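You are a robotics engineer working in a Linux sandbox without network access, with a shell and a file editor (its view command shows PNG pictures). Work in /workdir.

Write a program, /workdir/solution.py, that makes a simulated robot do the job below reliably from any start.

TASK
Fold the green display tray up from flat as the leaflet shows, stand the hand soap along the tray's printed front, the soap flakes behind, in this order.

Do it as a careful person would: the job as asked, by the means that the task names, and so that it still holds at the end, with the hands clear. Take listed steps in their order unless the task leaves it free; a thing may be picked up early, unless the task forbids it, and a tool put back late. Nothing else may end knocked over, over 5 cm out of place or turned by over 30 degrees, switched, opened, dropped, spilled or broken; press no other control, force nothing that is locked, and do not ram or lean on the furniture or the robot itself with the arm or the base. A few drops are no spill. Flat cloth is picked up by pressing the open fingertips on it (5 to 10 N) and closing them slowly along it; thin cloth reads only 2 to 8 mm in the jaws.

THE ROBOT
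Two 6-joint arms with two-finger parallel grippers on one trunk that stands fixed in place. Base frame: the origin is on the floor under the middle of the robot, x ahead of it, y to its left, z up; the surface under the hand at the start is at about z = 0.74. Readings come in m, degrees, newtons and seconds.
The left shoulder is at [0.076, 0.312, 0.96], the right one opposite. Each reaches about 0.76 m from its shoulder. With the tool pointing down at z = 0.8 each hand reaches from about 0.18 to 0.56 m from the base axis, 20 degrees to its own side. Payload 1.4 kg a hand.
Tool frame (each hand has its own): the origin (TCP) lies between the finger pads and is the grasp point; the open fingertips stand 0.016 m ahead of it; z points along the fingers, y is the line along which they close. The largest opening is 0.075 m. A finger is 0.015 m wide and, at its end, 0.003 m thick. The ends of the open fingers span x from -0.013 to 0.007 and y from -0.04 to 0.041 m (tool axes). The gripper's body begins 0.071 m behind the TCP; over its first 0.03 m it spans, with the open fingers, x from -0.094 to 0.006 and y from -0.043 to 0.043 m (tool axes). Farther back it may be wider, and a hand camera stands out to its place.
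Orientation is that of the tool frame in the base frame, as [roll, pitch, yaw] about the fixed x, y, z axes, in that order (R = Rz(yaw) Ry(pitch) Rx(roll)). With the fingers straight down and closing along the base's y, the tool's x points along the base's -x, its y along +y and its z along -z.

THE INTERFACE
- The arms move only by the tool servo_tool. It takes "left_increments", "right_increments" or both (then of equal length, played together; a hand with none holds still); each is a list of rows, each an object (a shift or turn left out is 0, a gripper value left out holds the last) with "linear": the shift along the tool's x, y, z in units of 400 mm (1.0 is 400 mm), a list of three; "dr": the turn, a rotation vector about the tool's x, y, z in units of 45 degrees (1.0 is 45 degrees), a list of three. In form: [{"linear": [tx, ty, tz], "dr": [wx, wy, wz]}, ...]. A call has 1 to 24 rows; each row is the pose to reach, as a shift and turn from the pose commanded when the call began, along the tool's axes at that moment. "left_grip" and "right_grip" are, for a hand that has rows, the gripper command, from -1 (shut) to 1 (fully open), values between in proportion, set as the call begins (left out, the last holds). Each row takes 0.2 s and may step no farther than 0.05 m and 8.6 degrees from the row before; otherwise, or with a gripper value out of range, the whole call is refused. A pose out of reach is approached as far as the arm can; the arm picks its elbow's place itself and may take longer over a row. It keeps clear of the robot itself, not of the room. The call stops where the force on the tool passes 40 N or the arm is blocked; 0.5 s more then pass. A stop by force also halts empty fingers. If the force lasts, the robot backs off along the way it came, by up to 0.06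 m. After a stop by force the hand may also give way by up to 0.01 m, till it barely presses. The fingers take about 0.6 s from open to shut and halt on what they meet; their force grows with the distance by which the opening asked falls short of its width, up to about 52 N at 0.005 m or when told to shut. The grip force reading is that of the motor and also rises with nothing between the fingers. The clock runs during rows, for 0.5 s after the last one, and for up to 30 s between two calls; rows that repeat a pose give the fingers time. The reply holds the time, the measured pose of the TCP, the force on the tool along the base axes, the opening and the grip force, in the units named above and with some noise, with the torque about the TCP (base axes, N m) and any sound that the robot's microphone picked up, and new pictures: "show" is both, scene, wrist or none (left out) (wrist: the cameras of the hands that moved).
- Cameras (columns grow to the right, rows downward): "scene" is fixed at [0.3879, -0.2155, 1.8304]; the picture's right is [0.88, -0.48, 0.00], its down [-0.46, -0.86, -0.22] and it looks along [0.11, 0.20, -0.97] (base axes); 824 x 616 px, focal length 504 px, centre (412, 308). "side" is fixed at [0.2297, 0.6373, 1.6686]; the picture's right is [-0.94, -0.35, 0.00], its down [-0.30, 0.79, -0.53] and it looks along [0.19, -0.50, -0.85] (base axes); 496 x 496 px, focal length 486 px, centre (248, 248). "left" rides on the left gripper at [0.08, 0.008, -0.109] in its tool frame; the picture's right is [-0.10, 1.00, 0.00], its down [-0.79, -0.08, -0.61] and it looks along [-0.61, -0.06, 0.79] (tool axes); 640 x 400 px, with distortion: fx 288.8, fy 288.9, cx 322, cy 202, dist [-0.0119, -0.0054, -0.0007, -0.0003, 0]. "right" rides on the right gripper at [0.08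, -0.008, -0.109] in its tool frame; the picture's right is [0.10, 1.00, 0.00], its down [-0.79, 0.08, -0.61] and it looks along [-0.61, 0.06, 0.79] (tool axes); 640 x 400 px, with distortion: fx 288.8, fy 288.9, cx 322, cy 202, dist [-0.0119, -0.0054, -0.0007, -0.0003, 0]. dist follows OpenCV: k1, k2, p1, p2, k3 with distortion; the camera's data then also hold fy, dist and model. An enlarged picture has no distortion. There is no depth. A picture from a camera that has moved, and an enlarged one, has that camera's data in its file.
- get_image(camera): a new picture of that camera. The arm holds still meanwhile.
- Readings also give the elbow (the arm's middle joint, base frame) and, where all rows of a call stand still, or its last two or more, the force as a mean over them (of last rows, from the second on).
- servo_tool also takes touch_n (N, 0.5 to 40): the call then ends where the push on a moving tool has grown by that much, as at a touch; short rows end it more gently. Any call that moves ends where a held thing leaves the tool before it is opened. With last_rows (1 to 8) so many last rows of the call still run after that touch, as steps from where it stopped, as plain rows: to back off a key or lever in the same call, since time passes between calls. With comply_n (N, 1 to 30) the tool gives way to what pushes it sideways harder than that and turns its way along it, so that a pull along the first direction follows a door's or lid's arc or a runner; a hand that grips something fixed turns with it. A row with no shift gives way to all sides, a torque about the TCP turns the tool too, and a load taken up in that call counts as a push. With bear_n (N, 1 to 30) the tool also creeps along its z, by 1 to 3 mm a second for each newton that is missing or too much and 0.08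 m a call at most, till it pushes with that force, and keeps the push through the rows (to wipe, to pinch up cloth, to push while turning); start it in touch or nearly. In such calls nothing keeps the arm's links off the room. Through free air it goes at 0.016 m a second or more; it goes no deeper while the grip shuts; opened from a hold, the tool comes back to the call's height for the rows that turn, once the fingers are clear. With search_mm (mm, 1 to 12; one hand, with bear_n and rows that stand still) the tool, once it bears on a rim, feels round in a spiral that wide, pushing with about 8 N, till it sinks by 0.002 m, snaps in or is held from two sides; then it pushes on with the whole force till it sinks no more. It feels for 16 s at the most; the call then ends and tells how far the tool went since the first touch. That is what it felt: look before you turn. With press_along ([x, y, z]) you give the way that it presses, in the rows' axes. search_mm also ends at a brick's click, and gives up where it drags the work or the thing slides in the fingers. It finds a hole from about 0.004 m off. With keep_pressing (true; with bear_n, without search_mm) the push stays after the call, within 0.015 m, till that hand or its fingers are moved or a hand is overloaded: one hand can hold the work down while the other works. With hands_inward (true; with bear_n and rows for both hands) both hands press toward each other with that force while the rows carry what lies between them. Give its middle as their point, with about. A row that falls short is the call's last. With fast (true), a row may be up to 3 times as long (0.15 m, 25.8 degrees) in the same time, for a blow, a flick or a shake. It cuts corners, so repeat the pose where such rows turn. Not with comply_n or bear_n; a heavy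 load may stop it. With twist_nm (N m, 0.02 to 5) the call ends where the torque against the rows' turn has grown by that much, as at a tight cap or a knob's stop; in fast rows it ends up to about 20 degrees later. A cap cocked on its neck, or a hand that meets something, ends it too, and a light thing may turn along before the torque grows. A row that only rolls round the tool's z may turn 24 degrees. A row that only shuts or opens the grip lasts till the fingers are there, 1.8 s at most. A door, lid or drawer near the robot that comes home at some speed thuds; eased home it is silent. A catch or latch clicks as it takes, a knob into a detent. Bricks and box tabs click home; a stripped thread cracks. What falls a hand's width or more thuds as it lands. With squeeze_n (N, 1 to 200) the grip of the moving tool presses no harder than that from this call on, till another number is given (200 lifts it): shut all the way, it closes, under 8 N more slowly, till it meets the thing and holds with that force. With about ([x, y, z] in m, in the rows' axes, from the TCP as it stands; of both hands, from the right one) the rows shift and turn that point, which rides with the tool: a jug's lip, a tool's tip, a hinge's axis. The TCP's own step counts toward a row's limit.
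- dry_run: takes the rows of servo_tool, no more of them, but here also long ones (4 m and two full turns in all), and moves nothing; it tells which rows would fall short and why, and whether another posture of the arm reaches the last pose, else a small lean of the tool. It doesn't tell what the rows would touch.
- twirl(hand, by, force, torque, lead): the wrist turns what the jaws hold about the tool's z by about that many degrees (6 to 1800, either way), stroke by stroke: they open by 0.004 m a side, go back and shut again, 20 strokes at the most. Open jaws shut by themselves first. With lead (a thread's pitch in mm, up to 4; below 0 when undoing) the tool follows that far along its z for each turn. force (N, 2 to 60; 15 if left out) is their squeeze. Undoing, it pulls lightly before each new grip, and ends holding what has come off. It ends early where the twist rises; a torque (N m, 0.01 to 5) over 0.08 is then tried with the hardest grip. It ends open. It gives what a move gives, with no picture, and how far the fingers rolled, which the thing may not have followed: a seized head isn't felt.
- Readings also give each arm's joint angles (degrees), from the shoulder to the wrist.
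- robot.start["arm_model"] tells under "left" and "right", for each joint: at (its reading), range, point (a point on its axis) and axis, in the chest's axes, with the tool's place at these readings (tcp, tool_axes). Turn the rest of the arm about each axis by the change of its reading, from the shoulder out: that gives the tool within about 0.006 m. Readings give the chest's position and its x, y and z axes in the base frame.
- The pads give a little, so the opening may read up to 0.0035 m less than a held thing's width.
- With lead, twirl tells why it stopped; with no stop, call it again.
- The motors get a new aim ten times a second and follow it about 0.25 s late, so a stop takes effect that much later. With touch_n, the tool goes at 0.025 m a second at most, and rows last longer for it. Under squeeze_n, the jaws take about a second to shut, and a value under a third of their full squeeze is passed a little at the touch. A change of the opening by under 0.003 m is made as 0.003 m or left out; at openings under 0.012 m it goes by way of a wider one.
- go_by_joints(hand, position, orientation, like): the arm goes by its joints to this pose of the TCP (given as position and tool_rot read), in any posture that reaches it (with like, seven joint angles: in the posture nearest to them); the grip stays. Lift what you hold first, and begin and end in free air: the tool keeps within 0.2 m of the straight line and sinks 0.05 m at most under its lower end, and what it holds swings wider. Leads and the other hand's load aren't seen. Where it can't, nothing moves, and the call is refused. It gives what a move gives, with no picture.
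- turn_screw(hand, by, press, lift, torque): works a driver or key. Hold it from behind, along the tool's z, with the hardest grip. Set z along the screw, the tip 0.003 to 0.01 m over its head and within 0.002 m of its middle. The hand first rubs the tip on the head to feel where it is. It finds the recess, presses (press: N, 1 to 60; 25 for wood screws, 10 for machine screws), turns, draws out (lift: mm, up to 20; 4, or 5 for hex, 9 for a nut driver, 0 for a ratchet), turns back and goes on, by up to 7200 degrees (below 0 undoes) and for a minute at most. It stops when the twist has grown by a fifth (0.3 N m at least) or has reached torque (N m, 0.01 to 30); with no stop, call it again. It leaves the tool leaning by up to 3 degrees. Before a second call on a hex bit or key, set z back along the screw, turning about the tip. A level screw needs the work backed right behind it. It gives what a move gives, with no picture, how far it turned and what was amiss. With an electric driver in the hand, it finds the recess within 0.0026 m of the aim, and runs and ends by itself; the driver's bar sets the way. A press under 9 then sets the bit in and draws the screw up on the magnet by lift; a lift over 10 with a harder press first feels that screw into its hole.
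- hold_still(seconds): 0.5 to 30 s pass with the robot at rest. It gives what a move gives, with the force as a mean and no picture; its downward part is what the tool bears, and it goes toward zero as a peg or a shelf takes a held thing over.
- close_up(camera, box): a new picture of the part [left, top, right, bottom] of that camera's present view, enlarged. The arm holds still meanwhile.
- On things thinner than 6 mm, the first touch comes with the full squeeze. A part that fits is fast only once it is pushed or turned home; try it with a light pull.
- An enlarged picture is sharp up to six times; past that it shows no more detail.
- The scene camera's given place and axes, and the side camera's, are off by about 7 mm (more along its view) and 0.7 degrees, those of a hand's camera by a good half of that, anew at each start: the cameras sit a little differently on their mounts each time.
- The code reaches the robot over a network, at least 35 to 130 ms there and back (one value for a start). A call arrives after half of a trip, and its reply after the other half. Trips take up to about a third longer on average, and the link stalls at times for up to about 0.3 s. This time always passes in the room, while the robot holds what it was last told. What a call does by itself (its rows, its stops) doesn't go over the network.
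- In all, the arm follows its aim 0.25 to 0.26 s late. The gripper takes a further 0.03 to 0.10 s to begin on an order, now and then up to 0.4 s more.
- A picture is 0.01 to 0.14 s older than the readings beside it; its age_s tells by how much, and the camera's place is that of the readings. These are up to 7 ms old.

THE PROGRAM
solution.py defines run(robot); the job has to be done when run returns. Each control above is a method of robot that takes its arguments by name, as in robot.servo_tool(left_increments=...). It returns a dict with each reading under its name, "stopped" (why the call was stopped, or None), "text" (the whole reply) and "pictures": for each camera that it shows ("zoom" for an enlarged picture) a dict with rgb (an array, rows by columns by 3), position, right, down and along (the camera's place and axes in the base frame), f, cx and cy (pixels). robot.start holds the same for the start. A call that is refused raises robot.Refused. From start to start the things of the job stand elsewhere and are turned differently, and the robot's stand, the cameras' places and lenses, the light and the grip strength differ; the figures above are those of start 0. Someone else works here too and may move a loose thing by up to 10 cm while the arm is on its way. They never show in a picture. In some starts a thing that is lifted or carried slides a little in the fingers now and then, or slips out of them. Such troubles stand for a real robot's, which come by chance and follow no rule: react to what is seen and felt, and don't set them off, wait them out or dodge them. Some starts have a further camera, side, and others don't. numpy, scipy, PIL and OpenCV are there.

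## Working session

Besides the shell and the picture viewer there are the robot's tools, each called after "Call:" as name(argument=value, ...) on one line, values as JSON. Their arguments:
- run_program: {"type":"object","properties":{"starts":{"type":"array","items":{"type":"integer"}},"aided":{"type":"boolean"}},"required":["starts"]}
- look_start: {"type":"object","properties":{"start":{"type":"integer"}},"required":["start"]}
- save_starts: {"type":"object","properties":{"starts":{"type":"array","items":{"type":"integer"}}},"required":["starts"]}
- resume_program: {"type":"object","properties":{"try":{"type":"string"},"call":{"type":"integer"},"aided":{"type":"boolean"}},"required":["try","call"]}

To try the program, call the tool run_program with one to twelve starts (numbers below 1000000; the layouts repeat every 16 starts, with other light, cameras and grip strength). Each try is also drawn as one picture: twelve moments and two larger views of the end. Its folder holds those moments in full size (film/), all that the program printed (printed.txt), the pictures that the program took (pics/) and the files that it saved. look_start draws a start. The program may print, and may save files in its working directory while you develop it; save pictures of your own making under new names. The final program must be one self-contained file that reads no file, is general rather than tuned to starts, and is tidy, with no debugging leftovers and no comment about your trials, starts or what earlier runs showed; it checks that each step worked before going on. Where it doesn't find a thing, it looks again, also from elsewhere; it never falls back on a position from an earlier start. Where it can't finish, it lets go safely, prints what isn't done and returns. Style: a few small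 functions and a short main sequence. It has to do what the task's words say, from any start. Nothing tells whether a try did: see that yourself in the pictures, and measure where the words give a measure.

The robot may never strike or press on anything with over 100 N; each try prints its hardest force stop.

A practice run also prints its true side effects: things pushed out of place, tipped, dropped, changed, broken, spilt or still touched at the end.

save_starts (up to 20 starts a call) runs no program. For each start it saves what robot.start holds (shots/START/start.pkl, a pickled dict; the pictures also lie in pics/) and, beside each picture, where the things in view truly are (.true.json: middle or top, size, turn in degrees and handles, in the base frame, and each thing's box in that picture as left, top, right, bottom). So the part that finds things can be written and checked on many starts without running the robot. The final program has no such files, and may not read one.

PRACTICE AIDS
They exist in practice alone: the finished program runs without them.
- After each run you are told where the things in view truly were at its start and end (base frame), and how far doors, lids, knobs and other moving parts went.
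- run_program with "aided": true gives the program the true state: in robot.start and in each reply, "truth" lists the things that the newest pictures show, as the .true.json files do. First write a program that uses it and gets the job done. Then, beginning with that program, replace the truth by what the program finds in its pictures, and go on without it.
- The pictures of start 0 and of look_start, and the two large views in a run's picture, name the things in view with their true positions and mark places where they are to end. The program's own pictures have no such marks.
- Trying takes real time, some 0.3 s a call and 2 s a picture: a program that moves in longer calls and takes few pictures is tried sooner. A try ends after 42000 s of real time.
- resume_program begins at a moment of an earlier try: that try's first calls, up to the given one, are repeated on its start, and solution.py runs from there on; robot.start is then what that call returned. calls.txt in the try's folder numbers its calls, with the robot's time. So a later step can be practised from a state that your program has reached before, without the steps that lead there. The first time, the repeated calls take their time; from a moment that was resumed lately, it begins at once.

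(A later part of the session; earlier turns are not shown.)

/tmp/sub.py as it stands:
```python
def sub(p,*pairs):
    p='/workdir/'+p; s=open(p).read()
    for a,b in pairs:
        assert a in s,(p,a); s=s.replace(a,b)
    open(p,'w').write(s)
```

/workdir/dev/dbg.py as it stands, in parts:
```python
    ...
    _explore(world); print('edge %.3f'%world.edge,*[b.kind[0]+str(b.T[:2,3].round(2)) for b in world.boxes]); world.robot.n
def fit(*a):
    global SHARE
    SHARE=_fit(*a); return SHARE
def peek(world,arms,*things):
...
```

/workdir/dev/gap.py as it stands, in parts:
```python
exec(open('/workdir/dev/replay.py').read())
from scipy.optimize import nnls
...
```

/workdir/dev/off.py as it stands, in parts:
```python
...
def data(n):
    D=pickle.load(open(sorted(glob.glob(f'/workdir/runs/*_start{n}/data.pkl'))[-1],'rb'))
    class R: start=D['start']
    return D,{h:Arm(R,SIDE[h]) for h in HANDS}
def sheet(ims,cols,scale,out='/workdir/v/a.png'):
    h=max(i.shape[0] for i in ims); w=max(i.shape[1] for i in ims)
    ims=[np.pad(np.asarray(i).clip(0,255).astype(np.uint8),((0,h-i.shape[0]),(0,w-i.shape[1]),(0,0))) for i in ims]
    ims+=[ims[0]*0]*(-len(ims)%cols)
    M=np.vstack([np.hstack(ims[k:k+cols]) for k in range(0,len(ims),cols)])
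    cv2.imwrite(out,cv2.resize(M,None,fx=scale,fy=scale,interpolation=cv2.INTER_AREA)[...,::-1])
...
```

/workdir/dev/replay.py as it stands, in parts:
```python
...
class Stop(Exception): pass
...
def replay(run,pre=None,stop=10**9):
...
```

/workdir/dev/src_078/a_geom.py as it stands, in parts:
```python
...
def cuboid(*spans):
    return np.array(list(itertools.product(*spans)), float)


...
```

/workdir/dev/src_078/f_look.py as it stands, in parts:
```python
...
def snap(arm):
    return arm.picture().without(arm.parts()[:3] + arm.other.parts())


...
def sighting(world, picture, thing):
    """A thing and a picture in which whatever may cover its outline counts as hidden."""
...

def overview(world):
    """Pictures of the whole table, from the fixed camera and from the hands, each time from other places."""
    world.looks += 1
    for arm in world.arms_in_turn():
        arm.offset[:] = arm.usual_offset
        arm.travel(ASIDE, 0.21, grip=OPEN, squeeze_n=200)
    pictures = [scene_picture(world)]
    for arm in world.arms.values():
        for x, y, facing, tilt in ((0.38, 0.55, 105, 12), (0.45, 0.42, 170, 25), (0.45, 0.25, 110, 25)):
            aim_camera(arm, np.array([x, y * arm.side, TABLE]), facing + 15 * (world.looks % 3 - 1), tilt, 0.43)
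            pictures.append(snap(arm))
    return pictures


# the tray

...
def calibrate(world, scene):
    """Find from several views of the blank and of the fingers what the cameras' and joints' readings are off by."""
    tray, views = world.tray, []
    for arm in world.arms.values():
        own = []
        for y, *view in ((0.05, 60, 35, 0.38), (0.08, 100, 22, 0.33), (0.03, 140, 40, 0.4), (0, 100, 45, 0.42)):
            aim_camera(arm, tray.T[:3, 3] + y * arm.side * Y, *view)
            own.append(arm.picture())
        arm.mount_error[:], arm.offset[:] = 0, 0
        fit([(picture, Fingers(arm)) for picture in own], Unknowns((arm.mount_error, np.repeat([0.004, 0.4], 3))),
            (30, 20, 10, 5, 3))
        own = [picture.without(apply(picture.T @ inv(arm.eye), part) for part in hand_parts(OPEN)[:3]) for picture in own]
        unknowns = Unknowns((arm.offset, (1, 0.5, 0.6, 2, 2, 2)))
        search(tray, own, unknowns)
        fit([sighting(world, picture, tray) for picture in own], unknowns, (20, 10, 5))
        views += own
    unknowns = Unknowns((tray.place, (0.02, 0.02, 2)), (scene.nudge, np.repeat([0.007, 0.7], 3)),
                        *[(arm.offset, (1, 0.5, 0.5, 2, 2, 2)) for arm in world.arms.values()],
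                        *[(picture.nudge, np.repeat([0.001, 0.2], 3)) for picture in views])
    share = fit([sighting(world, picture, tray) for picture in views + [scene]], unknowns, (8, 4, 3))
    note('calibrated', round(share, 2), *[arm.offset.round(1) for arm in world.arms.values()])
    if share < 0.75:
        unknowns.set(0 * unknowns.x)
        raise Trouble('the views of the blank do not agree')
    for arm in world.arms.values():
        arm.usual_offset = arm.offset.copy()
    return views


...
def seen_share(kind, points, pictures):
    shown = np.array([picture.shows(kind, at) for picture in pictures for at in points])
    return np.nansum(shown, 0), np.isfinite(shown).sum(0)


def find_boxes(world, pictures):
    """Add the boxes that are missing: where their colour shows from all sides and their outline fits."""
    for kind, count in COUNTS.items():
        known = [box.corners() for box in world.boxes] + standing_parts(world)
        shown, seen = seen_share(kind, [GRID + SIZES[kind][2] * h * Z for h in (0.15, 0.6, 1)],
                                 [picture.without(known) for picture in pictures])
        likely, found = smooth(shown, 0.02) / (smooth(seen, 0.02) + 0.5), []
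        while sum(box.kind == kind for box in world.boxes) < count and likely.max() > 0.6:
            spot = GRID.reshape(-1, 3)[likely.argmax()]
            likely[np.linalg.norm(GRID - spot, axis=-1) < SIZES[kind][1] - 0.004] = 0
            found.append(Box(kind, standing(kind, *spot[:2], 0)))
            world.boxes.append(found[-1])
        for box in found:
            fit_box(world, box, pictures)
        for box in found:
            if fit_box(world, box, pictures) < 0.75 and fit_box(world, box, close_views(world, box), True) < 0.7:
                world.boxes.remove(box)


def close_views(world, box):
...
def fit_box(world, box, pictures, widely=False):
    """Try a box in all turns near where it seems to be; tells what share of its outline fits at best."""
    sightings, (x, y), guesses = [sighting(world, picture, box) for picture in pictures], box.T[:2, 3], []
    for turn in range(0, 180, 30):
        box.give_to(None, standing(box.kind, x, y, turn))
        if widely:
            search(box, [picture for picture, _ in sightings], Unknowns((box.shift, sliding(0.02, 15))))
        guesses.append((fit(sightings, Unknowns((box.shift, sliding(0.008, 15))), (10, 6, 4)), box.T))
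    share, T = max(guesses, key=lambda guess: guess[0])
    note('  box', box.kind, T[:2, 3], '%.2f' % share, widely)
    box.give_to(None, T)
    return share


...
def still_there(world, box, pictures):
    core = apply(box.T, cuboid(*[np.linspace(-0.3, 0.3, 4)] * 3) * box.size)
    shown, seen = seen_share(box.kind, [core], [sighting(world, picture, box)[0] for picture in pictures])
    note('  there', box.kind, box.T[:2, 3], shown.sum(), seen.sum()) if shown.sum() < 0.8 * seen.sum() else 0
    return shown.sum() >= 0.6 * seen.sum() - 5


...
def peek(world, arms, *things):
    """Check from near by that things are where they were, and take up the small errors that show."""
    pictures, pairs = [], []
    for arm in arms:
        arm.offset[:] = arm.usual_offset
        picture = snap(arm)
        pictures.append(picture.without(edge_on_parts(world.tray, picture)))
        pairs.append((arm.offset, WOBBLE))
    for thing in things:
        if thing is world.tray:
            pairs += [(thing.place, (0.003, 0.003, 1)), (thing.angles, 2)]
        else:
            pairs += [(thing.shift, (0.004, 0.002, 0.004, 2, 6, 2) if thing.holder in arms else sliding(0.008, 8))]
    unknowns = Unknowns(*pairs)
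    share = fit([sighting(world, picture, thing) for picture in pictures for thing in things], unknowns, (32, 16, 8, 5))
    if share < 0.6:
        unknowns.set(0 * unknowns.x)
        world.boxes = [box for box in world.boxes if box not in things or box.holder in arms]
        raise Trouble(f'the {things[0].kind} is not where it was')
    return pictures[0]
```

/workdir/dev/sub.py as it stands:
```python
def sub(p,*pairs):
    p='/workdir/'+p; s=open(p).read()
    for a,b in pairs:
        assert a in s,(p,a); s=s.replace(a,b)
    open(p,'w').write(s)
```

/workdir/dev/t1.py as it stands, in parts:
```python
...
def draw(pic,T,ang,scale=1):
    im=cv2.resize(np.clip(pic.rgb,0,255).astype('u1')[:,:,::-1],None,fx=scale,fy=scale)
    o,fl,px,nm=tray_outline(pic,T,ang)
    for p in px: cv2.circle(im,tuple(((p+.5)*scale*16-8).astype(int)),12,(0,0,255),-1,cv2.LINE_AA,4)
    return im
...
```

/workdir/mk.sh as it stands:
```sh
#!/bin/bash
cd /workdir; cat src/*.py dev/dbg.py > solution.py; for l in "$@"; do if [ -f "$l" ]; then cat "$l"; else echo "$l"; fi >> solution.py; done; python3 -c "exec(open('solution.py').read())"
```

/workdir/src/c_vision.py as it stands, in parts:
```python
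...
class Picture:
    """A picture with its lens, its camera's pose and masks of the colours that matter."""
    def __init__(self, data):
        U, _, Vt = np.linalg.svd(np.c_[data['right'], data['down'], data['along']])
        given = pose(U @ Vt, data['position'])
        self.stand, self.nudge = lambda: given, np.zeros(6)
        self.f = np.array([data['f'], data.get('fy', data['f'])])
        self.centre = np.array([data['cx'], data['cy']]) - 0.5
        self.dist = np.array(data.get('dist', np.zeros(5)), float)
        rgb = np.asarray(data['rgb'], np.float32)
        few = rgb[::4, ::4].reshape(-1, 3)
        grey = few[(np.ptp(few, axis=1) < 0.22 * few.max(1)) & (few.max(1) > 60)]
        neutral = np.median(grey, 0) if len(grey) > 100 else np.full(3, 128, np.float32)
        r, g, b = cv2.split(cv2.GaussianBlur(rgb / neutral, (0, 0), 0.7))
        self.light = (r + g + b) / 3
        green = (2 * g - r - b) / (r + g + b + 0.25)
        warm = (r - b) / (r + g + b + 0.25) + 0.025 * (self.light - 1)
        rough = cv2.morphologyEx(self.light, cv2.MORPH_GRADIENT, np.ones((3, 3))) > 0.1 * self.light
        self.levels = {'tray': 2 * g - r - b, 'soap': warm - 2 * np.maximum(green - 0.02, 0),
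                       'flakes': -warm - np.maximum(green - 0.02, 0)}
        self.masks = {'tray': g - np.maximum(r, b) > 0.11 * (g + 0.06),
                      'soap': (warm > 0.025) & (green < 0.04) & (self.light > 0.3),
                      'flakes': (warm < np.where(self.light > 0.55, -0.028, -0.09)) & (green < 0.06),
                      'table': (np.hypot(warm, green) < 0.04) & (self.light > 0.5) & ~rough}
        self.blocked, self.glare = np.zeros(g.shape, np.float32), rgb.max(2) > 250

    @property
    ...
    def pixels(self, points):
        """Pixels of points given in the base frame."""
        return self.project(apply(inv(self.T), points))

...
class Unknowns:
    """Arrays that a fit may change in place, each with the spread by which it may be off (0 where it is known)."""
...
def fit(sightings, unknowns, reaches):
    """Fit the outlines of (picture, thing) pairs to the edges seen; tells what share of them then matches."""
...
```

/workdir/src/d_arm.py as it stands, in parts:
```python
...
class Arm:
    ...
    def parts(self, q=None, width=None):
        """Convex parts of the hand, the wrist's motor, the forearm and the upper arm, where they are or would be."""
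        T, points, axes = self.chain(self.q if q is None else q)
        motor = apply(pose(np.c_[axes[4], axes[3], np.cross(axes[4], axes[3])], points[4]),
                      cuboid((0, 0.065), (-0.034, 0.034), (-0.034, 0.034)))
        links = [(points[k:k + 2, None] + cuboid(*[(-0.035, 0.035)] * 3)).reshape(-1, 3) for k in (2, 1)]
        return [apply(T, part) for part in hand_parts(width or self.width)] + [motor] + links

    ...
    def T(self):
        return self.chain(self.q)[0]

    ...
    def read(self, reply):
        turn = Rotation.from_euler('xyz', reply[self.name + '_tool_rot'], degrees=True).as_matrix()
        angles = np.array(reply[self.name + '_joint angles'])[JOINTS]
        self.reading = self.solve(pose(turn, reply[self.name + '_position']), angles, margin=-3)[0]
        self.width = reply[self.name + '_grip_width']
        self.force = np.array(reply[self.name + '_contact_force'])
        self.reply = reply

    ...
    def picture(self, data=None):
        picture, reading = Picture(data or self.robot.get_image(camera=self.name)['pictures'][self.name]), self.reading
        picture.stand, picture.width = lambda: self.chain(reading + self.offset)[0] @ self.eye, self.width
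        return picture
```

View /workdir/v/b.png

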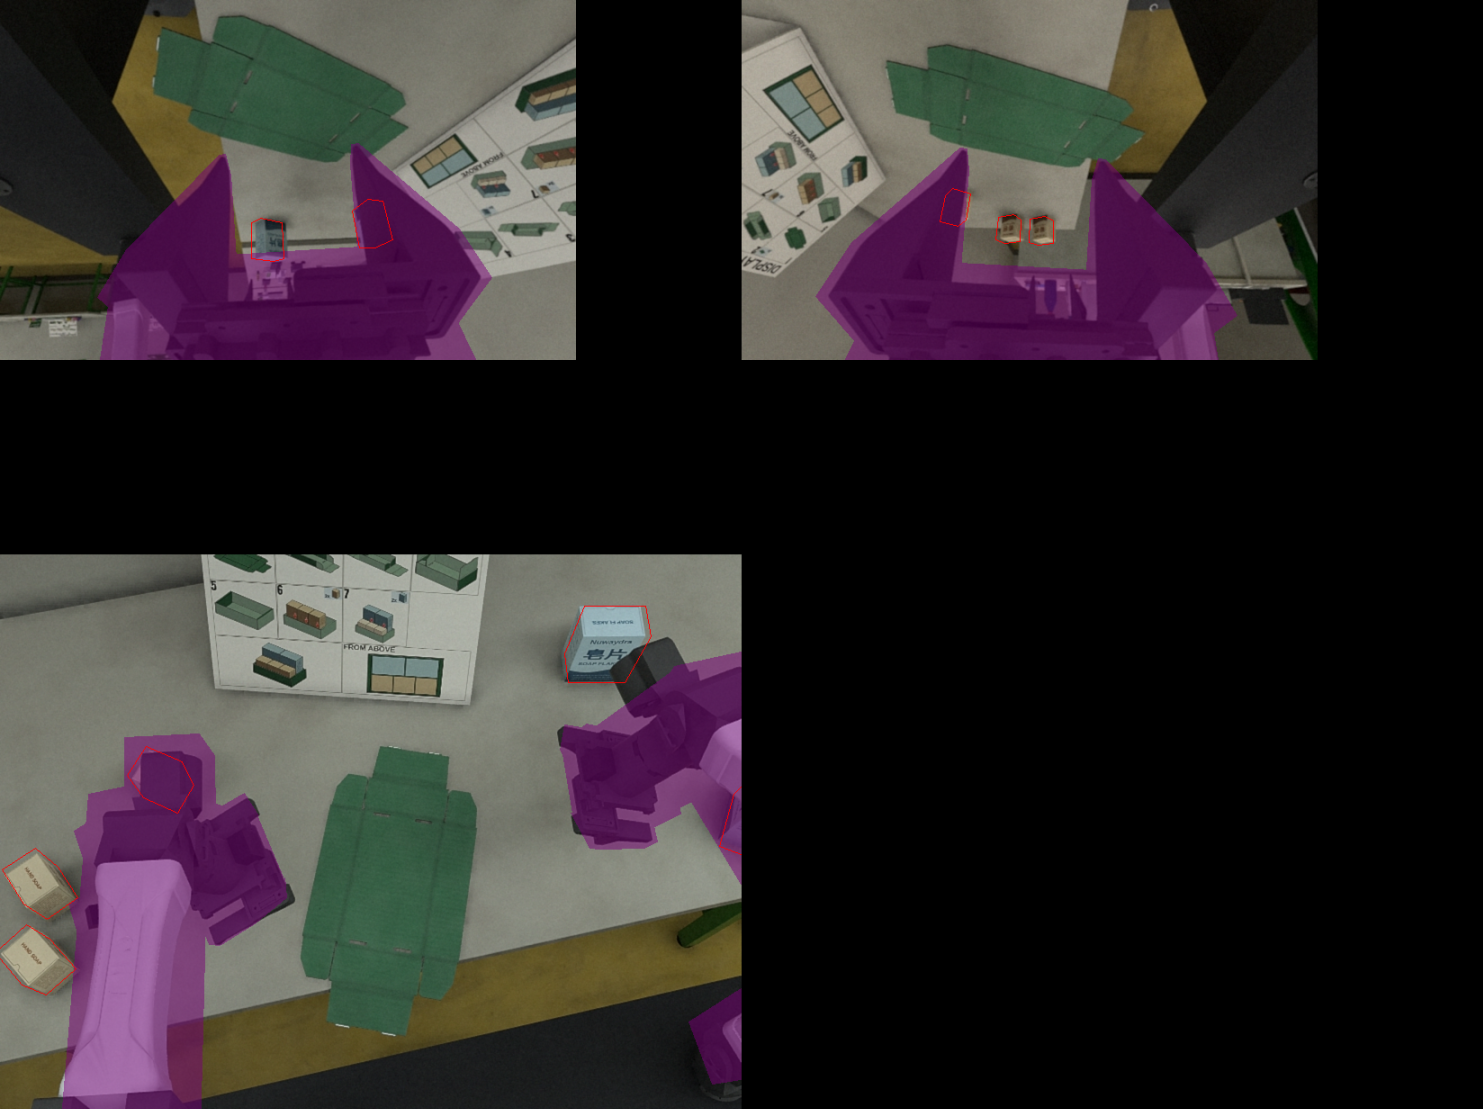

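```bash
cd /workdir && python3 - <<'E'
exec(open('dev/sub.py').read())
sub('src/d_arm.py',("cuboid((0, 0.065), (-0.034, 0.034), (-0.034, 0.034))","cuboid((0, 0.055 * self.side), (-0.031, 0.031), (-0.031, 0.031))"))
E
cat > dev/fb.py <<'E'
# python3 dev/fb.py run k : draws the k-th fit_box of the exploration
exec(open('/workdir/dev/replay.py').read())
run_,K=sys.argv[1],int(sys.argv[2]); CNT=[0]
_init=Picture.__init__
def init(self,data): _init(self,data); self.rgb=np.array(data['rgb'])
Picture.__init__=init
_fb=fit_box
def fit_box(world,box,pictures,widely=False):
    s=_fb(world,box,pictures,widely); CNT[0]+=1
    if CNT[0]==K:
        ims=[]
        for p in pictures:
            q=sighting(world,p,box)[0]; c=q.pixels(box.T[:3,3]).astype(int); h,w=q.light.shape
            if not(0<c[0]<w and 0<c[1]<h): continue
            im=q.rgb.copy(); im[q.masks[box.kind]]=im[q.masks[box.kind]]*(1,0.85,0.6); im=draw(q,dict(pic=dict(rgb=im)),[box],4)
            ims.append(np.pad(im,((60,60),(60,60),(0,0)))[c[1]:c[1]+120,c[0]:c[0]+120])
        sheet(ims,5,2.4); raise Stop('drawn')
    return s
replay(run_,None)
E
python3 dev/fb.py 079_start19 3
```

```text
calibrated 0.98 [ 1.   1.  -0.2  1.7  1.1  1.1] [-0.6  0.7  0.4  2.6  0.1 -3. ]
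  box soap [0.3219 0.1217] 0.80 False
  box soap [0.4034 0.2388] 0.75 False
  box soap [0.4866 0.3109] 0.60 False
stop drawn
```

View /workdir/v/a.png

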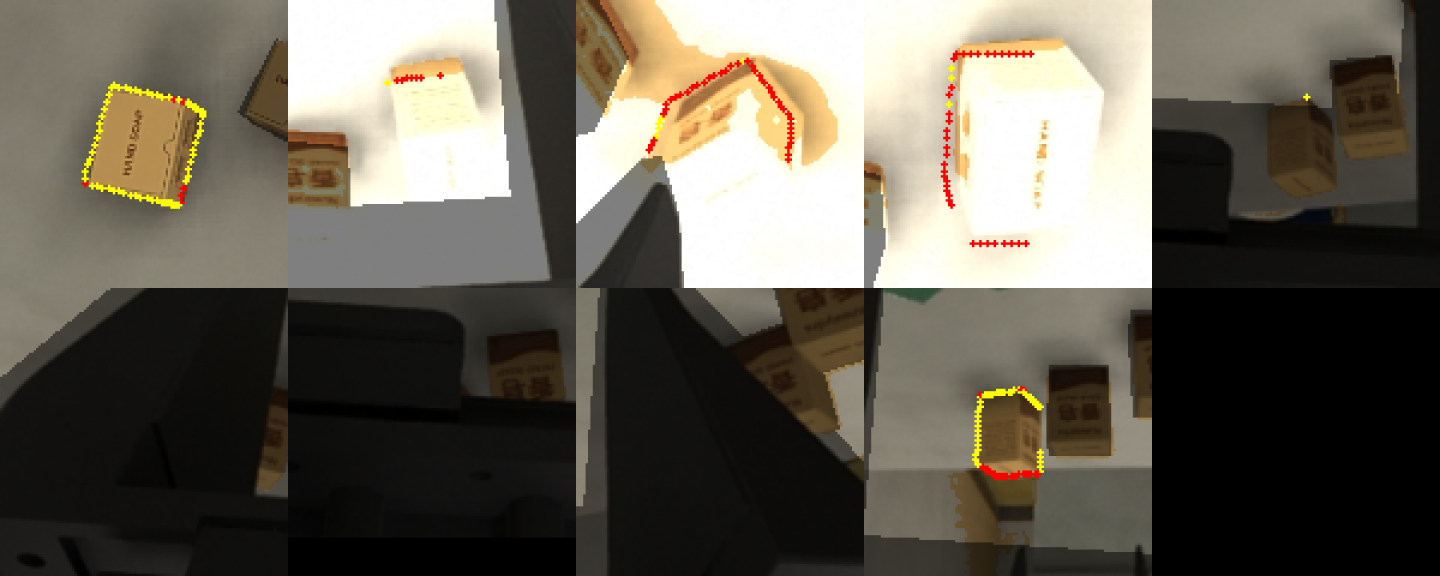

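```bash
cd /workdir && python3 - <<'E'
exec(open('dev/sub.py').read())
sub('src/c_vision.py',
("        self.blocked, self.glare = np.zeros(g.shape, np.float32), rgb.max(2) > 250\n",
 "        self.blocked, self.dazzled = np.zeros(g.shape, np.float32), (few.min(1) > 240).mean() > 0.1\n"
 "        self.glare = rgb.max(2) > 250\n"))
sub('src/f_look.py',
('''    """Add the boxes that are missing: where their colour shows from all sides and their outline fits."""
''','''    """Add the boxes that are missing: where their colour shows from all sides and their outline fits."""
    pictures = [picture for picture in pictures if not picture.dazzled]
'''),
('''    sightings, (x, y), guesses = [sighting(world, picture, box) for picture in pictures], box.T[:2, 3], []
''','''    sightings, (x, y), guesses = sightings_of(world, pictures, box), box.T[:2, 3], []
'''),
("[sighting(world, picture, box)[0] for picture in pictures])","[picture for picture, _ in sightings_of(world, pictures, box)])"),
('''def overview(world):''','''def sightings_of(world, pictures, *things):
    """All pairs of pictures and things, but for the pale boxes in pictures that are too bright."""
    return [sighting(world, picture, thing) for picture in pictures for thing in things
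            if thing.kind == 'tray' or not picture.dazzled]


def overview(world):'''),
("fit([sighting(world, picture, tray) for picture in own], unknowns","fit(sightings_of(world, own, tray), unknowns"),
("fit([sighting(world, picture, tray) for picture in views + [scene]], unknowns","fit(sightings_of(world, views + [scene], tray), unknowns"),
('''    unknowns = Unknowns(*pairs)
    share = fit([sighting(world, picture, thing) for picture in pictures for thing in things], unknowns, (32, 16, 8, 5))
    if share < 0.6:
''','''    unknowns, sightings = Unknowns(*pairs), sightings_of(world, pictures, *things)
    if sightings and fit(sightings, unknowns, (32, 16, 8, 5)) < 0.6:
'''),
("fit_box(world, box, close_views(world, box), True) < 0.7","fit_box(world, box, close_views(world, box) or pictures, True) < 0.7"),
('''        pictures.append(snap(arm))
    return pictures


def fit_box''','''        pictures.append(snap(arm))
    return [picture for picture in pictures if not picture.dazzled]


def fit_box'''),
("    return np.nansum(shown, 0), np.isfinite(shown).sum(0)","    return np.nansum(shown, 0), np.isfinite(shown).sum(0)"))
sub('dev/dbg.py',("def fit(*a):\n","SHARE=0\ndef fit(*a):\n"))
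E
python3 - <<'E'
exec(open('/workdir/dev/replay.py').read())
w=replay('079_start19',None,60)
E
python3 dev/mock2.py 0 1 2 3 4 5 6 7 > /tmp/m1.txt 2>&1 & python3 dev/mock2.py 8 9 10 11 12 13 14 15 > /tmp/m2.txt 2>&1; wait; cat /tmp/m1.txt /tmp/m2.txt | sed 's/\[[^]]*\]>\[[^]]*\]//g' | cut -c1-330
```

```text
calibrated 0.98 [ 1.   1.  -0.2  1.7  1.1  1.1] [-0.6  0.7  0.4  2.6  0.1 -3. ]
  box soap [0.3216 0.1215] 0.91 False
  box soap [0.4033 0.2372] 0.93 False
  box soap [0.486  0.3108] 0.81 False
  box soap [0.3215 0.1215] 0.92 False
  box soap [0.4033 0.2372] 0.94 False
  box soap [0.4861 0.3108] 0.82 False
  box flakes [ 0.542  -0.4482] 0.91 False
  box flakes [ 0.3218 -0.4771] 0.91 False
  box flakes [ 0.5417 -0.4483] 0.92 False
  box flakes [ 0.3205 -0.4773] 0.86 False
edge 0.240 s[0.32 0.12] s[0.4  0.24] s[0.49 0.31] f[ 0.54 -0.45] f[ 0.32 -0.48]
stop diverged at 41: get_image for servo_tool
0 front -1 OK 9s  fR(90,0,0)  sL(90,0,0)  sL(90,0,0)  sL(90,45,0) sL(90,15,0) sL(90,0,0) sL(90,0,0) fR(-90,30,0) fR(90,30,0) {'roll the right end over': 0.0}
1 front -1 OK 9s  fR(90,-15,-8)  sL(-90,0,0)  sL(90,0,0)  fR(90,0,0)  sL(-90,15,0) sL(90,15,0) sL(-90,0,0) sL(-90,0,0) fR(90,30,0)  fR(90,-15,0) fR(90,15,0) {'trunk raise the long walls': 0.139}
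2 front -1 OK 9s  sL(-90,0,0)  fR(90,0,0)  sL(90,0,0)  fR(90,0,0) sL(90,15,0) sL(90,0,0) sL(-90,0,0) fR(90,30,0) fR(90,15,0) {'roll the left end over': 0.0}
3 front 1 OK 8s  sL(-90,0,0)  fR(90,0,0)  sL(-90,0,0)  sL(90,15,0) sL(90,15,0) sL(-90,15,0) sL(-90,0,0) fR(-90,30,0) fR(90,15,0) {'roll the left end over': 0.0}
4 front -1 OK 8s  sL(90,0,0)  sL(90,0,0)  fR(90,0,0)  fR(90,15,0)  sL(90,15,0) sL(90,15,0) sL(90,0,0) sL(90,0,0) fR(90,30,0) fR(90,15,0) {'roll the left end over': 0.0}
Trouble: the right arm cannot reach that far
Trouble: the right arm cannot reach that far
Trouble: the right arm cannot reach that far
Trouble: the right arm cannot reach that far
5 front -1 OK 11s  fR(90,0,0)  sL(90,30,0)  sL(0,45,0) sL(90,15,0) sL(90,15,8) sL(90,0,0) fR(90,30,0) TURN1 fR(90,65,0) {}
6 front 1 OK 10s  fR(-90,0,0)  sL(90,0,0)  sL(-90,0,0)  fR(90,0,0)  sL(-90,55,0) sL(-90,15,0) sL(-90,15,0) sL(90,0,0) fR(90,15,0) fR(-90,15,0) {}
7 front 1 OK 8s  sL(90,0,0)  fR(90,0,0)  sL(90,0,0)  sL(90,15,0)  fR(-90,0,0) sL(90,15,0) sL(90,15,0) sL(90,0,0) fR(90,15,0) fR(-90,15,0) {}
8 front 1 OK 9s  fR(90,0,0)  sL(90,0,0)  sL(90,0,0)  sL(90,0,0)  fR(90,0,0) sL(90,15,0) sL(90,15,0) sL(90,0,0) fR(90,15,0) fR(90,15,0) {}
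9 front -1 OK 9s  sL(90,0,0)  fR(90,0,0)  sL(-90,0,0)  fR(-90,15,0)  sL(90,15,0) sL(-90,15,0) sL(90,0,0) sL(90,0,0)  fR(-90,0,0) fR(-90,30,0) fR(90,15,0) {}
10 front 1 OK 9s  sL(90,0,0)  fR(-90,0,0)  sL(-90,0,0)  sL(90,0,0)  fR(90,30,0) sL(180,15,0) sL(-90,15,0) sL(90,0,0) fR(90,15,0) fR(-90,15,0) {}
11 front 1 OK 10s  fR(90,0,0)  sL(-90,0,0)  fR(-90,15,0)  sL(90,0,0)  sL(-90,30,0) sL(-90,15,0) sL(-90,15,0) sL(90,0,0) fR(-90,15,0) fR(90,15,0) {}
12 front 1 OK 8s  sL(90,0,0)  fR(90,15,0)  sL(90,15,0)  sL(90,30,0) sL(90,15,0) sL(90,15,0) sL(90,0,0) fR(90,15,0) fR(90,15,0) {'raise the long walls': 0.01}
13 front -1 OK 11s  fR(-90,0,0)  sL(90,0,0)  sL(-90,15,0)  sL(90,45,0) sL(90,15,0) sL(90,0,0) sL(-90,15,0) fR(-90,30,0) TURN-1 fR(-90,65,0) {}
14 front -1 OK 8s  sL(90,0,0)  sL(-90,0,0)  fR(90,0,0)  fR(90,0,0)  sL(180,30,0) sL(-90,15,0) sL(90,0,0) sL(90,0,0) fR(90,30,0) fR(90,15,0) {}
15 front -1 OK 9s  fR(90,0,0)  sL(90,0,0)  sL(-90,0,0)  fR(90,30,0)  sL(0,45,8) sL(90,15,0) sL(90,0,0) sL(-90,0,0) fR(90,30,0) fR(90,15,0) {}
```

```bash
cd /workdir && ./mk.sh && wc -l src/*.py solution.py && du -sh runs && ls runs | tail -15 && cat mk.sh
```

```text
   100 src/a_geom.py
    74 src/b_blank.py
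   189 src/c_vision.py
   238 src/d_arm.py
   115 src/e_tray.py
   325 src/f_look.py
   253 src/g_boxes.py
   350 src/h_fold.py
    89 src/i_main.py
  1847 solution.py
  3580 total
826M	runs
078_start19
078_start32
078_start37
078_start39
078_start45
079_start19
079_start32
079_start37
079_start45
082_start45
083_start45
084_start45
085_start45
086_start45
087_start32
#!/bin/bash
cd /workdir; cat src/*.py dev/dbg.py > solution.py; for l in "$@"; do if [ -f "$l" ]; then cat "$l"; else echo "$l"; fi >> solution.py; done; python3 -c "exec(open('solution.py').read())"
```

```bash
cd /workdir && cat src/a_geom.py src/b_blank.py src/d_arm.py
```

```text
"""Fold the display tray from its flat blank and stand the soap and the soap flakes in it."""
import contextlib
import copy
import itertools

import cv2
import numpy as np
from scipy.spatial.transform import Rotation

X, Y, Z = np.eye(3)
TABLE = 0.74
SIGNS = (1, -1)


class Trouble(Exception):
    """A step that cannot be carried out."""


# ---------------------------------------------------------------- geometry

def sind(deg):
    return np.sin(np.radians(deg))


def cosd(deg):
    return np.cos(np.radians(deg))


def wrap(deg, period=360):
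    return (deg + period / 2) % period - period / 2


def unit(v):
    return np.asarray(v, float) / np.linalg.norm(v)


def rot(axis, deg):
    return cv2.Rodrigues(np.asarray(axis, float) * np.radians(deg))[0]


def rotvec(R):
    return Rotation.from_matrix(R).as_rotvec()


def pose(R=np.eye(3), p=(0, 0, 0)):
    T = np.eye(4)
    T[:3, :3], T[:3, 3] = R, p
    return T


def on_table(x, y, yaw):
    return pose(rot(Z, yaw), (x, y, TABLE))


def yaw_of(T):
    return np.degrees(np.arctan2(T[1, 0], T[0, 0]))


def inv(T):
    return pose(T[:3, :3].T, -T[:3, :3].T @ T[:3, 3])


def apply(T, points):
    return np.asarray(points, float) @ T[:3, :3].T + T[:3, 3]


def raised(T, dz):
    return pose(T[:3, :3], T[:3, 3] + dz * Z)


def nudged(T, x):
    """A pose shifted by x[:3] and turned in place by x[3:] degrees."""
    return pose(rot(x[3:], 1) @ T[:3, :3], T[:3, 3] + x[:3])


def blend(A, B, s):
    turn = cv2.Rodrigues(rotvec(A[:3, :3].T @ B[:3, :3]) * s)[0]
    return pose(A[:3, :3] @ turn, A[:3, 3] + (B[:3, 3] - A[:3, 3]) * s)


def apart(A, B):
    """Distance in metres and in degrees between two poses."""
    return np.array([np.linalg.norm(A[:3, 3] - B[:3, 3]),
                     np.degrees(np.linalg.norm(rotvec(A[:3, :3].T @ B[:3, :3])))])


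def cuboid(*spans):
    return np.array(list(itertools.product(*spans)), float)


def gaps(points, thing):
    """How far these points lie outside the box round a thing."""
    corners, points = apply(inv(thing.T), thing.corners()), apply(inv(thing.T), points)
    return np.linalg.norm(points - np.clip(points, corners.min(0), corners.max(0)), axis=-1)


def clearance(parts, things):
    """The least gap between some convex parts and some things."""
    points = np.vstack([(part[:, None] + part).reshape(-1, 3) / 2 for part in parts])
    return min(gaps(points, thing).min() for thing in things)


# ---------------------------------------------------------------- the blank
# Tray frame: origin on the table under the floor's middle, x across the tray, y along it.
# A flap is named by its kind and by the signs of the sides that it lies on.

CARD = 0.003
HALF_WIDTH, HALF_LENGTH, WALL = 0.0615, 0.1084, 0.052
EAR_HINGE, TOP_HINGE, INNER_HINGE, FLAP_END = 0.105, 0.1613, 0.1681, 0.2184


def rectangle(x0, x1, y0, y1):
    return np.array([(x0, y0), (x1, y0), (x1, y1), (x0, y1)], float)


def blank_panels():
    """Each panel's parent, hinge point, hinge axis and outline, as they lie flat."""
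    panels = {'floor': (None, None, None, rectangle(-HALF_WIDTH, HALF_WIDTH, -HALF_LENGTH, HALF_LENGTH))}
    ear = np.array([(112, 105), (109.7, 136), (96.3, 161.5), (67, 161.5), (64, 158), (64, 105)]) / 1000
    inner = np.array([(-0.0587, INNER_HINGE), (0.0587, INNER_HINGE), (0.0558, FLAP_END), (-0.0558, FLAP_END)])
    for s in SIGNS:
        panels['wall', s] = ('floor', s * HALF_WIDTH * X, -s * Y,
                             rectangle(HALF_WIDTH, HALF_WIDTH + WALL, -0.1054, 0.1054) * (s, 1))
    for e in SIGNS:
        for s in SIGNS:
            panels['ear', s, e] = (('wall', s), e * EAR_HINGE * Y, e * X, ear * (s, e))
        panels['outer', e] = ('floor', e * HALF_LENGTH * Y, e * X,
                              rectangle(-0.0628, 0.0628, HALF_LENGTH, TOP_HINGE) * (1, e))
        panels['top', e] = (('outer', e), e * TOP_HINGE * Y, e * X,
                            rectangle(-0.0587, 0.0587, TOP_HINGE, INNER_HINGE) * (1, e))
        panels['inner', e] = (('top', e), e * INNER_HINGE * Y, e * X, inner * (1, e))
    return panels


PANELS = blank_panels()
FLAPS = list(PANELS)[1:]
SLOTS = [rectangle(0.0195, 0.045, 0.0992, 0.1037) * (s, e) for s in SIGNS for e in SIGNS]


def panel_poses(angles):
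    """Where each panel's middle plane stands in the tray frame, given the angles of the flaps."""
    poses = {'floor': pose(p=CARD / 2 * Z)}
    for name, angle in zip(FLAPS, angles):
        parent, point, axis, _ = PANELS[name]
        R = rot(axis, angle)
        poses[name] = poses[parent] @ pose(R, point - R @ point)
    return np.array(list(poses.values()))


def inside(outline, points):
    """Which of the plane points lie in a convex outline."""
    along = np.roll(outline, -1, 0) - outline
    d = points[:, None] - outline
    cross = along[:, 0] * d[..., 1] - along[:, 1] * d[..., 0]
    return (cross >= 0).all(1) | (cross <= 0).all(1)


def rim(outline, outward=1):
    """Rows of x, y and the outward direction, every 4 mm along an outline."""
    rows = []
    for a, b in zip(outline, np.roll(outline, -1, 0)):
        n = max(1, round(np.linalg.norm(b - a) / 0.004))
        out = unit([b[1] - a[1], a[0] - b[0]])
        out *= outward * np.sign(out @ (a - outline.mean(0)))
        rows += [np.r_[a + (b - a) * (k + 0.5) / n, out] for k in range(n)]
    return rows


OUTLINES = [panel[3] for panel in PANELS.values()]
CORNERS = np.array([np.pad(np.pad(outline, ((0, 6 - len(outline)), (0, 0)), 'edge'), ((0, 0), (0, 1)))
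                    for outline in OUTLINES])
RIMS = [(k, row) for k, outline in enumerate(OUTLINES) for row in rim(outline)]
RIMS += [(0, row) for slot in SLOTS for row in rim(slot, -1)]
RIM_PANEL, RIM = map(np.array, zip(*RIMS))


# ---------------------------------------------------------------- the arms

DOWN = np.diag([-1.0, 1.0, -1.0])
OPEN, TIP = 0.075, 0.016
CLEAR = 0.19    # height of the tool over the table at which it passes over the boxes
JOINTS = [0, 1, 3, 4, 5, 6]
NEUTRAL, ASIDE = np.array([(0.0, 20, 82, 78, 90, 0), (-75, 20, 82, 78, 90, 0)])
STIFFNESS = np.radians([70, 70, 70, 10, 10, 10])    # N m for each degree that a joint trails its command
SLACK = np.array([0.3, 1.15, 0.75, 0.7, 0.8, 0.8])  # degrees by which friction holds a joint back


def hand_parts(width):
    """Convex parts of the hand, as points in the tool frame: the two fingers, the body, the camera and the wrist."""
    finger = np.array([(6, 0, 16), (6, 4, 16), (-9, 0, 16), (-9, 4, 16), (-22, 0, 0), (-22, 7, 0), (6, 27, -52),
                       (6, 0, -72), (6, 27, -72), (-60, 0, -45), (-94, 0, -58), (-94, 24, -72)]) / 1000
    blocks = [cuboid((-94, 12), (-45, 45), (-62, -105)), cuboid((55, 105), (-28, 28), (-95, -135)),
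              cuboid((-85, 5), (-42, 42), (-105, -225))]
    return [(finger + width / 2 * Y) * (1, s, 1) for s in SIGNS] + [block / 1000 for block in blocks]


class Arm:
    """One arm. Poses are true ones: `offset` holds what the joints' readings are off by, as last seen."""

    contact = TIP * Z   # where on the tool it pushes

    def __init__(self, robot, side):
        name = 'left' if side > 0 else 'right'
        self.robot, self.name, self.side = robot, name, side
        model = robot.start['arm_model'][name]
        chest = pose(np.array(robot.start['chest axes']).T, robot.start['chest position'])
        self.zero, self.limits = np.array(model['at'])[JOINTS], np.array(model['range'])[JOINTS]
        self.limits[2, 0] = 20  # the elbow is never straighter
        self.points = apply(chest, np.array(model['point'])[JOINTS])
        self.axes = np.array([unit(a) for a in np.array(model['axis'])[JOINTS] @ chest[:3, :3].T])
        U, _, Vt = np.linalg.svd(np.array(model['tool_axes']).T)
        self.tool = chest @ pose(U @ Vt, model['tcp'])
        self.offset, self.usual_offset, self.slack = np.zeros(6), np.zeros(6), np.array([SLACK, SLACK])
        self.read(robot.start)
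        self.mount = inv(self.chain(self.reading)[0]) @ Picture(robot.start['pictures'][name]).T
        self.mount_error, self.load, self.clicks, self.slips = np.zeros(6), 0, 0, 0
        self.forget_command()

    # kinematics

    def chain(self, q):
        """The tool's pose and the joints' points and axes at these joint angles."""
        T, points, axes = np.eye(4), [], []
        for point, axis, turn in zip(self.points, self.axes, q - self.zero):
            points.append(T[:3, :3] @ point + T[:3, 3])
            axes.append(T[:3, :3] @ axis)
            R = rot(axis, turn)
            T = T @ pose(R, point - R @ point)
        return T @ self.tool, np.array(points), np.array(axes)

    def solve(self, T, q, rounds=40, margin=1.0, lever=0.2):
        """Joint angles near q for a tool pose, and the distance by which they miss it (turns count by `lever`)."""
        low, high = self.limits[:, 0] + margin, self.limits[:, 1] - margin
        for _ in range(rounds):
            at, points, axes = self.chain(q)
            error = np.r_[T[:3, 3] - at[:3, 3], lever * cv2.Rodrigues(T[:3, :3] @ at[:3, :3].T)[0].ravel()]
            J = np.r_[np.cross(axes, at[:3, 3] - points).T, lever * axes.T]
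            for _ in range(2):
                step = np.degrees(J.T @ np.linalg.solve(J @ J.T + 1e-4 * np.eye(6), error))
                J = J * ~((q <= low) & (step < 0) | (q >= high) & (step > 0))
            if np.abs(step).max() < 0.005:
                break
            q = np.clip(q + step * min(1, 25 / np.abs(step).max()), low, high)
        return q, np.linalg.norm(error)

    def posture(self, T, **options):
        return self.solve(T, NEUTRAL, 80, margin=(3, 3, 13, 3, 3, 3), **options)

    def parts(self, q=None, width=None):
        """Convex parts of the hand, the wrist's motor, the forearm and the upper arm, where they are or would be."""
        T, points, axes = self.chain(self.q if q is None else q)
        motor = apply(pose(np.c_[axes[4], axes[3], np.cross(axes[4], axes[3])], points[4]),
                      cuboid((0, 0.055 * self.side), (-0.031, 0.031), (-0.031, 0.031)))
        links = [(points[k:k + 2, None] + cuboid(*[(-0.035, 0.035)] * 3)).reshape(-1, 3) for k in (2, 1)]
        return [apply(T, part) for part in hand_parts(width or self.width)] + [motor] + links

    @property
    def q(self):
        return self.reading + self.offset

    @property
    def T(self):
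        return self.chain(self.q)[0]

    @property
    def target(self):
        return self.chain(self.aim + self.offset)[0]

    @property
    def lag(self):
        return apply(self.T, TIP * Z) - apply(self.target, TIP * Z)

    # commands

    def read(self, reply):
        turn = Rotation.from_euler('xyz', reply[self.name + '_tool_rot'], degrees=True).as_matrix()
        angles = np.array(reply[self.name + '_joint angles'])[JOINTS]
        self.reading = self.solve(pose(turn, reply[self.name + '_position']), angles, margin=-3)[0]
        self.width = reply[self.name + '_grip_width']
        self.force = np.array(reply[self.name + '_contact_force'])
        self.reply = reply

    def forget_command(self):
        self.aim, self.commanded = self.reading, self.chain(self.reading)[0]
        self.heading, self.push = np.zeros(6), np.zeros(3)

    def get_in_step(self):
        """In free air, give the arm a known commanded pose, which the rows are relative to."""
        T = self.chain(self.reading)[0]
        self.read(self.robot.go_by_joints(
            hand=self.name, position=T[:3, 3].tolist(), like=np.insert(self.reading, 2, 0).tolist(),
            orientation=Rotation.from_matrix(T[:3, :3]).as_euler('xyz', degrees=True).tolist()))
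        self.forget_command()
        self.commanded = T

    def push_again(self, reply):
        """A stop of either arm slackens both: go on pushing as before."""
        T, push = self.target, self.push
        self.read(reply)
        self.forget_command()
        if push.any():
            self.glide((T, push))

    def command(self, q, push):
        """The pose to command so that the soft arm comes to joint angles q and pushes with this force."""
        aim = q - self.offset
        self.heading = np.clip(self.heading + (aim - self.aim) / 0.1, -1, 1)
        self.aim, self.push = aim, push
        T, points, axes = self.chain(aim)
        torque = np.cross(axes, apply(T, self.contact) - points) @ (push + self.load * Z)
        lead = aim + np.where(self.heading > 0, *self.slack) * self.heading + torque / STIFFNESS
        return self.chain(np.clip(lead, self.limits[:, 0] + 0.3, self.limits[:, 1] - 0.3))[0]

    def play(self, steps, hold=1, grip=None, **options):
        """Run through (joint angles, push) steps, and stay at the last for `hold` rows."""
        rows = [self.commanded]
        for T in [self.command(q, push) for q, push in steps]:
            n = int(np.ceil((apart(rows[-1], T) / (0.048, 8.3)).max() + 1e-9))
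            rows += [blend(rows[-1], T, (k + 1) / n) for k in range(n)]
        rows = rows[1:] + rows[-1:] * hold
        if grip is not None:
            options[self.name + '_grip'] = float(np.clip(2 * grip / OPEN - 1, -1, 1))
        for k in range(0, len(rows), 24):
            shifts = [inv(self.commanded) @ T for T in rows[k:k + 24]]
            options[self.name + '_increments'] = [
                {'linear': (D[:3, 3] / 0.4).tolist(), 'dr': (np.degrees(rotvec(D[:3, :3])) / 45).tolist()}
                for D in shifts]
            self.read(self.robot.servo_tool(**options))
            self.clicks += str(self.reply.get('heard')).count('click')
            if self.reply['stopped']:
                return self.stopped(steps, hold, options)
            if 'out of reach' in self.reply['text']:
                note('SHORT', self.name, [l[50:200] for l in self.reply['text'].split('\n') if 'out of reach' in l])
                self.get_in_step()
                raise Trouble(f'the {self.name} arm fell short of a pose')
            self.commanded = rows[k:k + 24][-1]

    def stopped(self, steps, hold, options):
        """Go on where a stop only tells that the card has moved in the jaws."""
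        why = self.reply['stopped']
        note('STOP', why[:110])
        self.forget_command()
        self.other.push_again(self.reply)
        if self.load or 'left the tool' not in why:
            raise Trouble(why)
        done = np.argmin([np.abs(q - self.q).sum() for q, _ in steps])
        self.play(steps[done:], hold, **options)

    def glide(self, *stops, push=None, pace=(0.02, 6), **options):
        """Move the tool in straight lines through poses, or (pose, push) pairs; with none, stay in place."""
        q, T0, push0, steps = self.aim + self.offset, self.target, self.push, []
        for stop in stops or [self.target]:
            T, push1 = stop if isinstance(stop, tuple) else (stop, push0 if push is None else push)
            push1 = np.zeros(3) + push1
            n = int(np.ceil(max((apart(T0, T) / pace).max(), np.linalg.norm(push1 - push0) / 4, 0.1) - 1e-6))
            for k in range(1, n + 1):
                q, miss = self.solve(blend(T0, T, k / n), q)
                if miss > 0.004:
                    raise Trouble(f'the {self.name} arm cannot reach that far')
                steps.append((q, push0 + (push1 - push0) * k / n))
            T0, push0 = T, push1
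        self.play(steps, **options)

    def swing(self, *postures, **options):
        """Move by the joints."""
        start, steps = self.aim + self.offset, []
        for q in postures:
            n = 1 + int(np.abs(q - start).max() / 7)
            steps += [(start + (q - start) * k / n, np.zeros(3)) for k in range(1, n + 1)]
            start = q
        self.play(steps, **options)

    def lifted(self, q, height):
        """Postures that take the tool straight up to a height, tilting it where it cannot keep its direction."""
        T = self.chain(q)[0]
        postures = [q]
        for z in np.linspace(T[2, 3], max(T[2, 3], TABLE + height), 5)[1:]:
            postures.append(self.solve(raised(T, z - T[2, 3]), postures[-1], lever=0.03, margin=3)[0])
        return postures

    def travel(self, q, height=CLEAR, **options):
        """Go up, over everything on the table and down to a posture."""
        up, down = self.lifted(self.aim + self.offset, height), self.lifted(q, height)[::-1]
        over = [self.lifted(up[-1] + (down[0] - up[-1]) * s, height)[-1] for s in (0.25, 0.5, 0.75)]
        self.swing(*up[1:], *over, *down, **options)

    def go(self, T, height=CLEAR, **options):
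        self.travel(self.posture(T, lever=0.05)[0], height, **options)

    def settle(self, T=None, within=0.001):
        """Take out what the tool, in free air, stands off its target by."""
        if T is not None:
            self.glide(T)
        for _ in range(3):
            lag = self.aim - self.reading
            self.slack += 0.6 * np.clip(lag, -0.6, 0.6) * [1 * (self.heading > 0.9), -1 * (self.heading < -0.9)]
            self.slack = np.clip(self.slack, 0.3 * SLACK, 1.8 * SLACK)
            if np.linalg.norm(self.lag) < within:
                break
            self.heading = np.where(np.abs(lag) > 0.2 * SLACK, np.sign(lag), self.heading)
            self.glide(hold=0)

    # its camera

    @property
    def eye(self):
        return nudged(self.mount, self.mount_error)

    def picture(self, data=None):
        picture, reading = Picture(data or self.robot.get_image(camera=self.name)['pictures'][self.name]), self.reading
        picture.stand, picture.width = lambda: self.chain(reading + self.offset)[0] @ self.eye, self.width
        return picture
```

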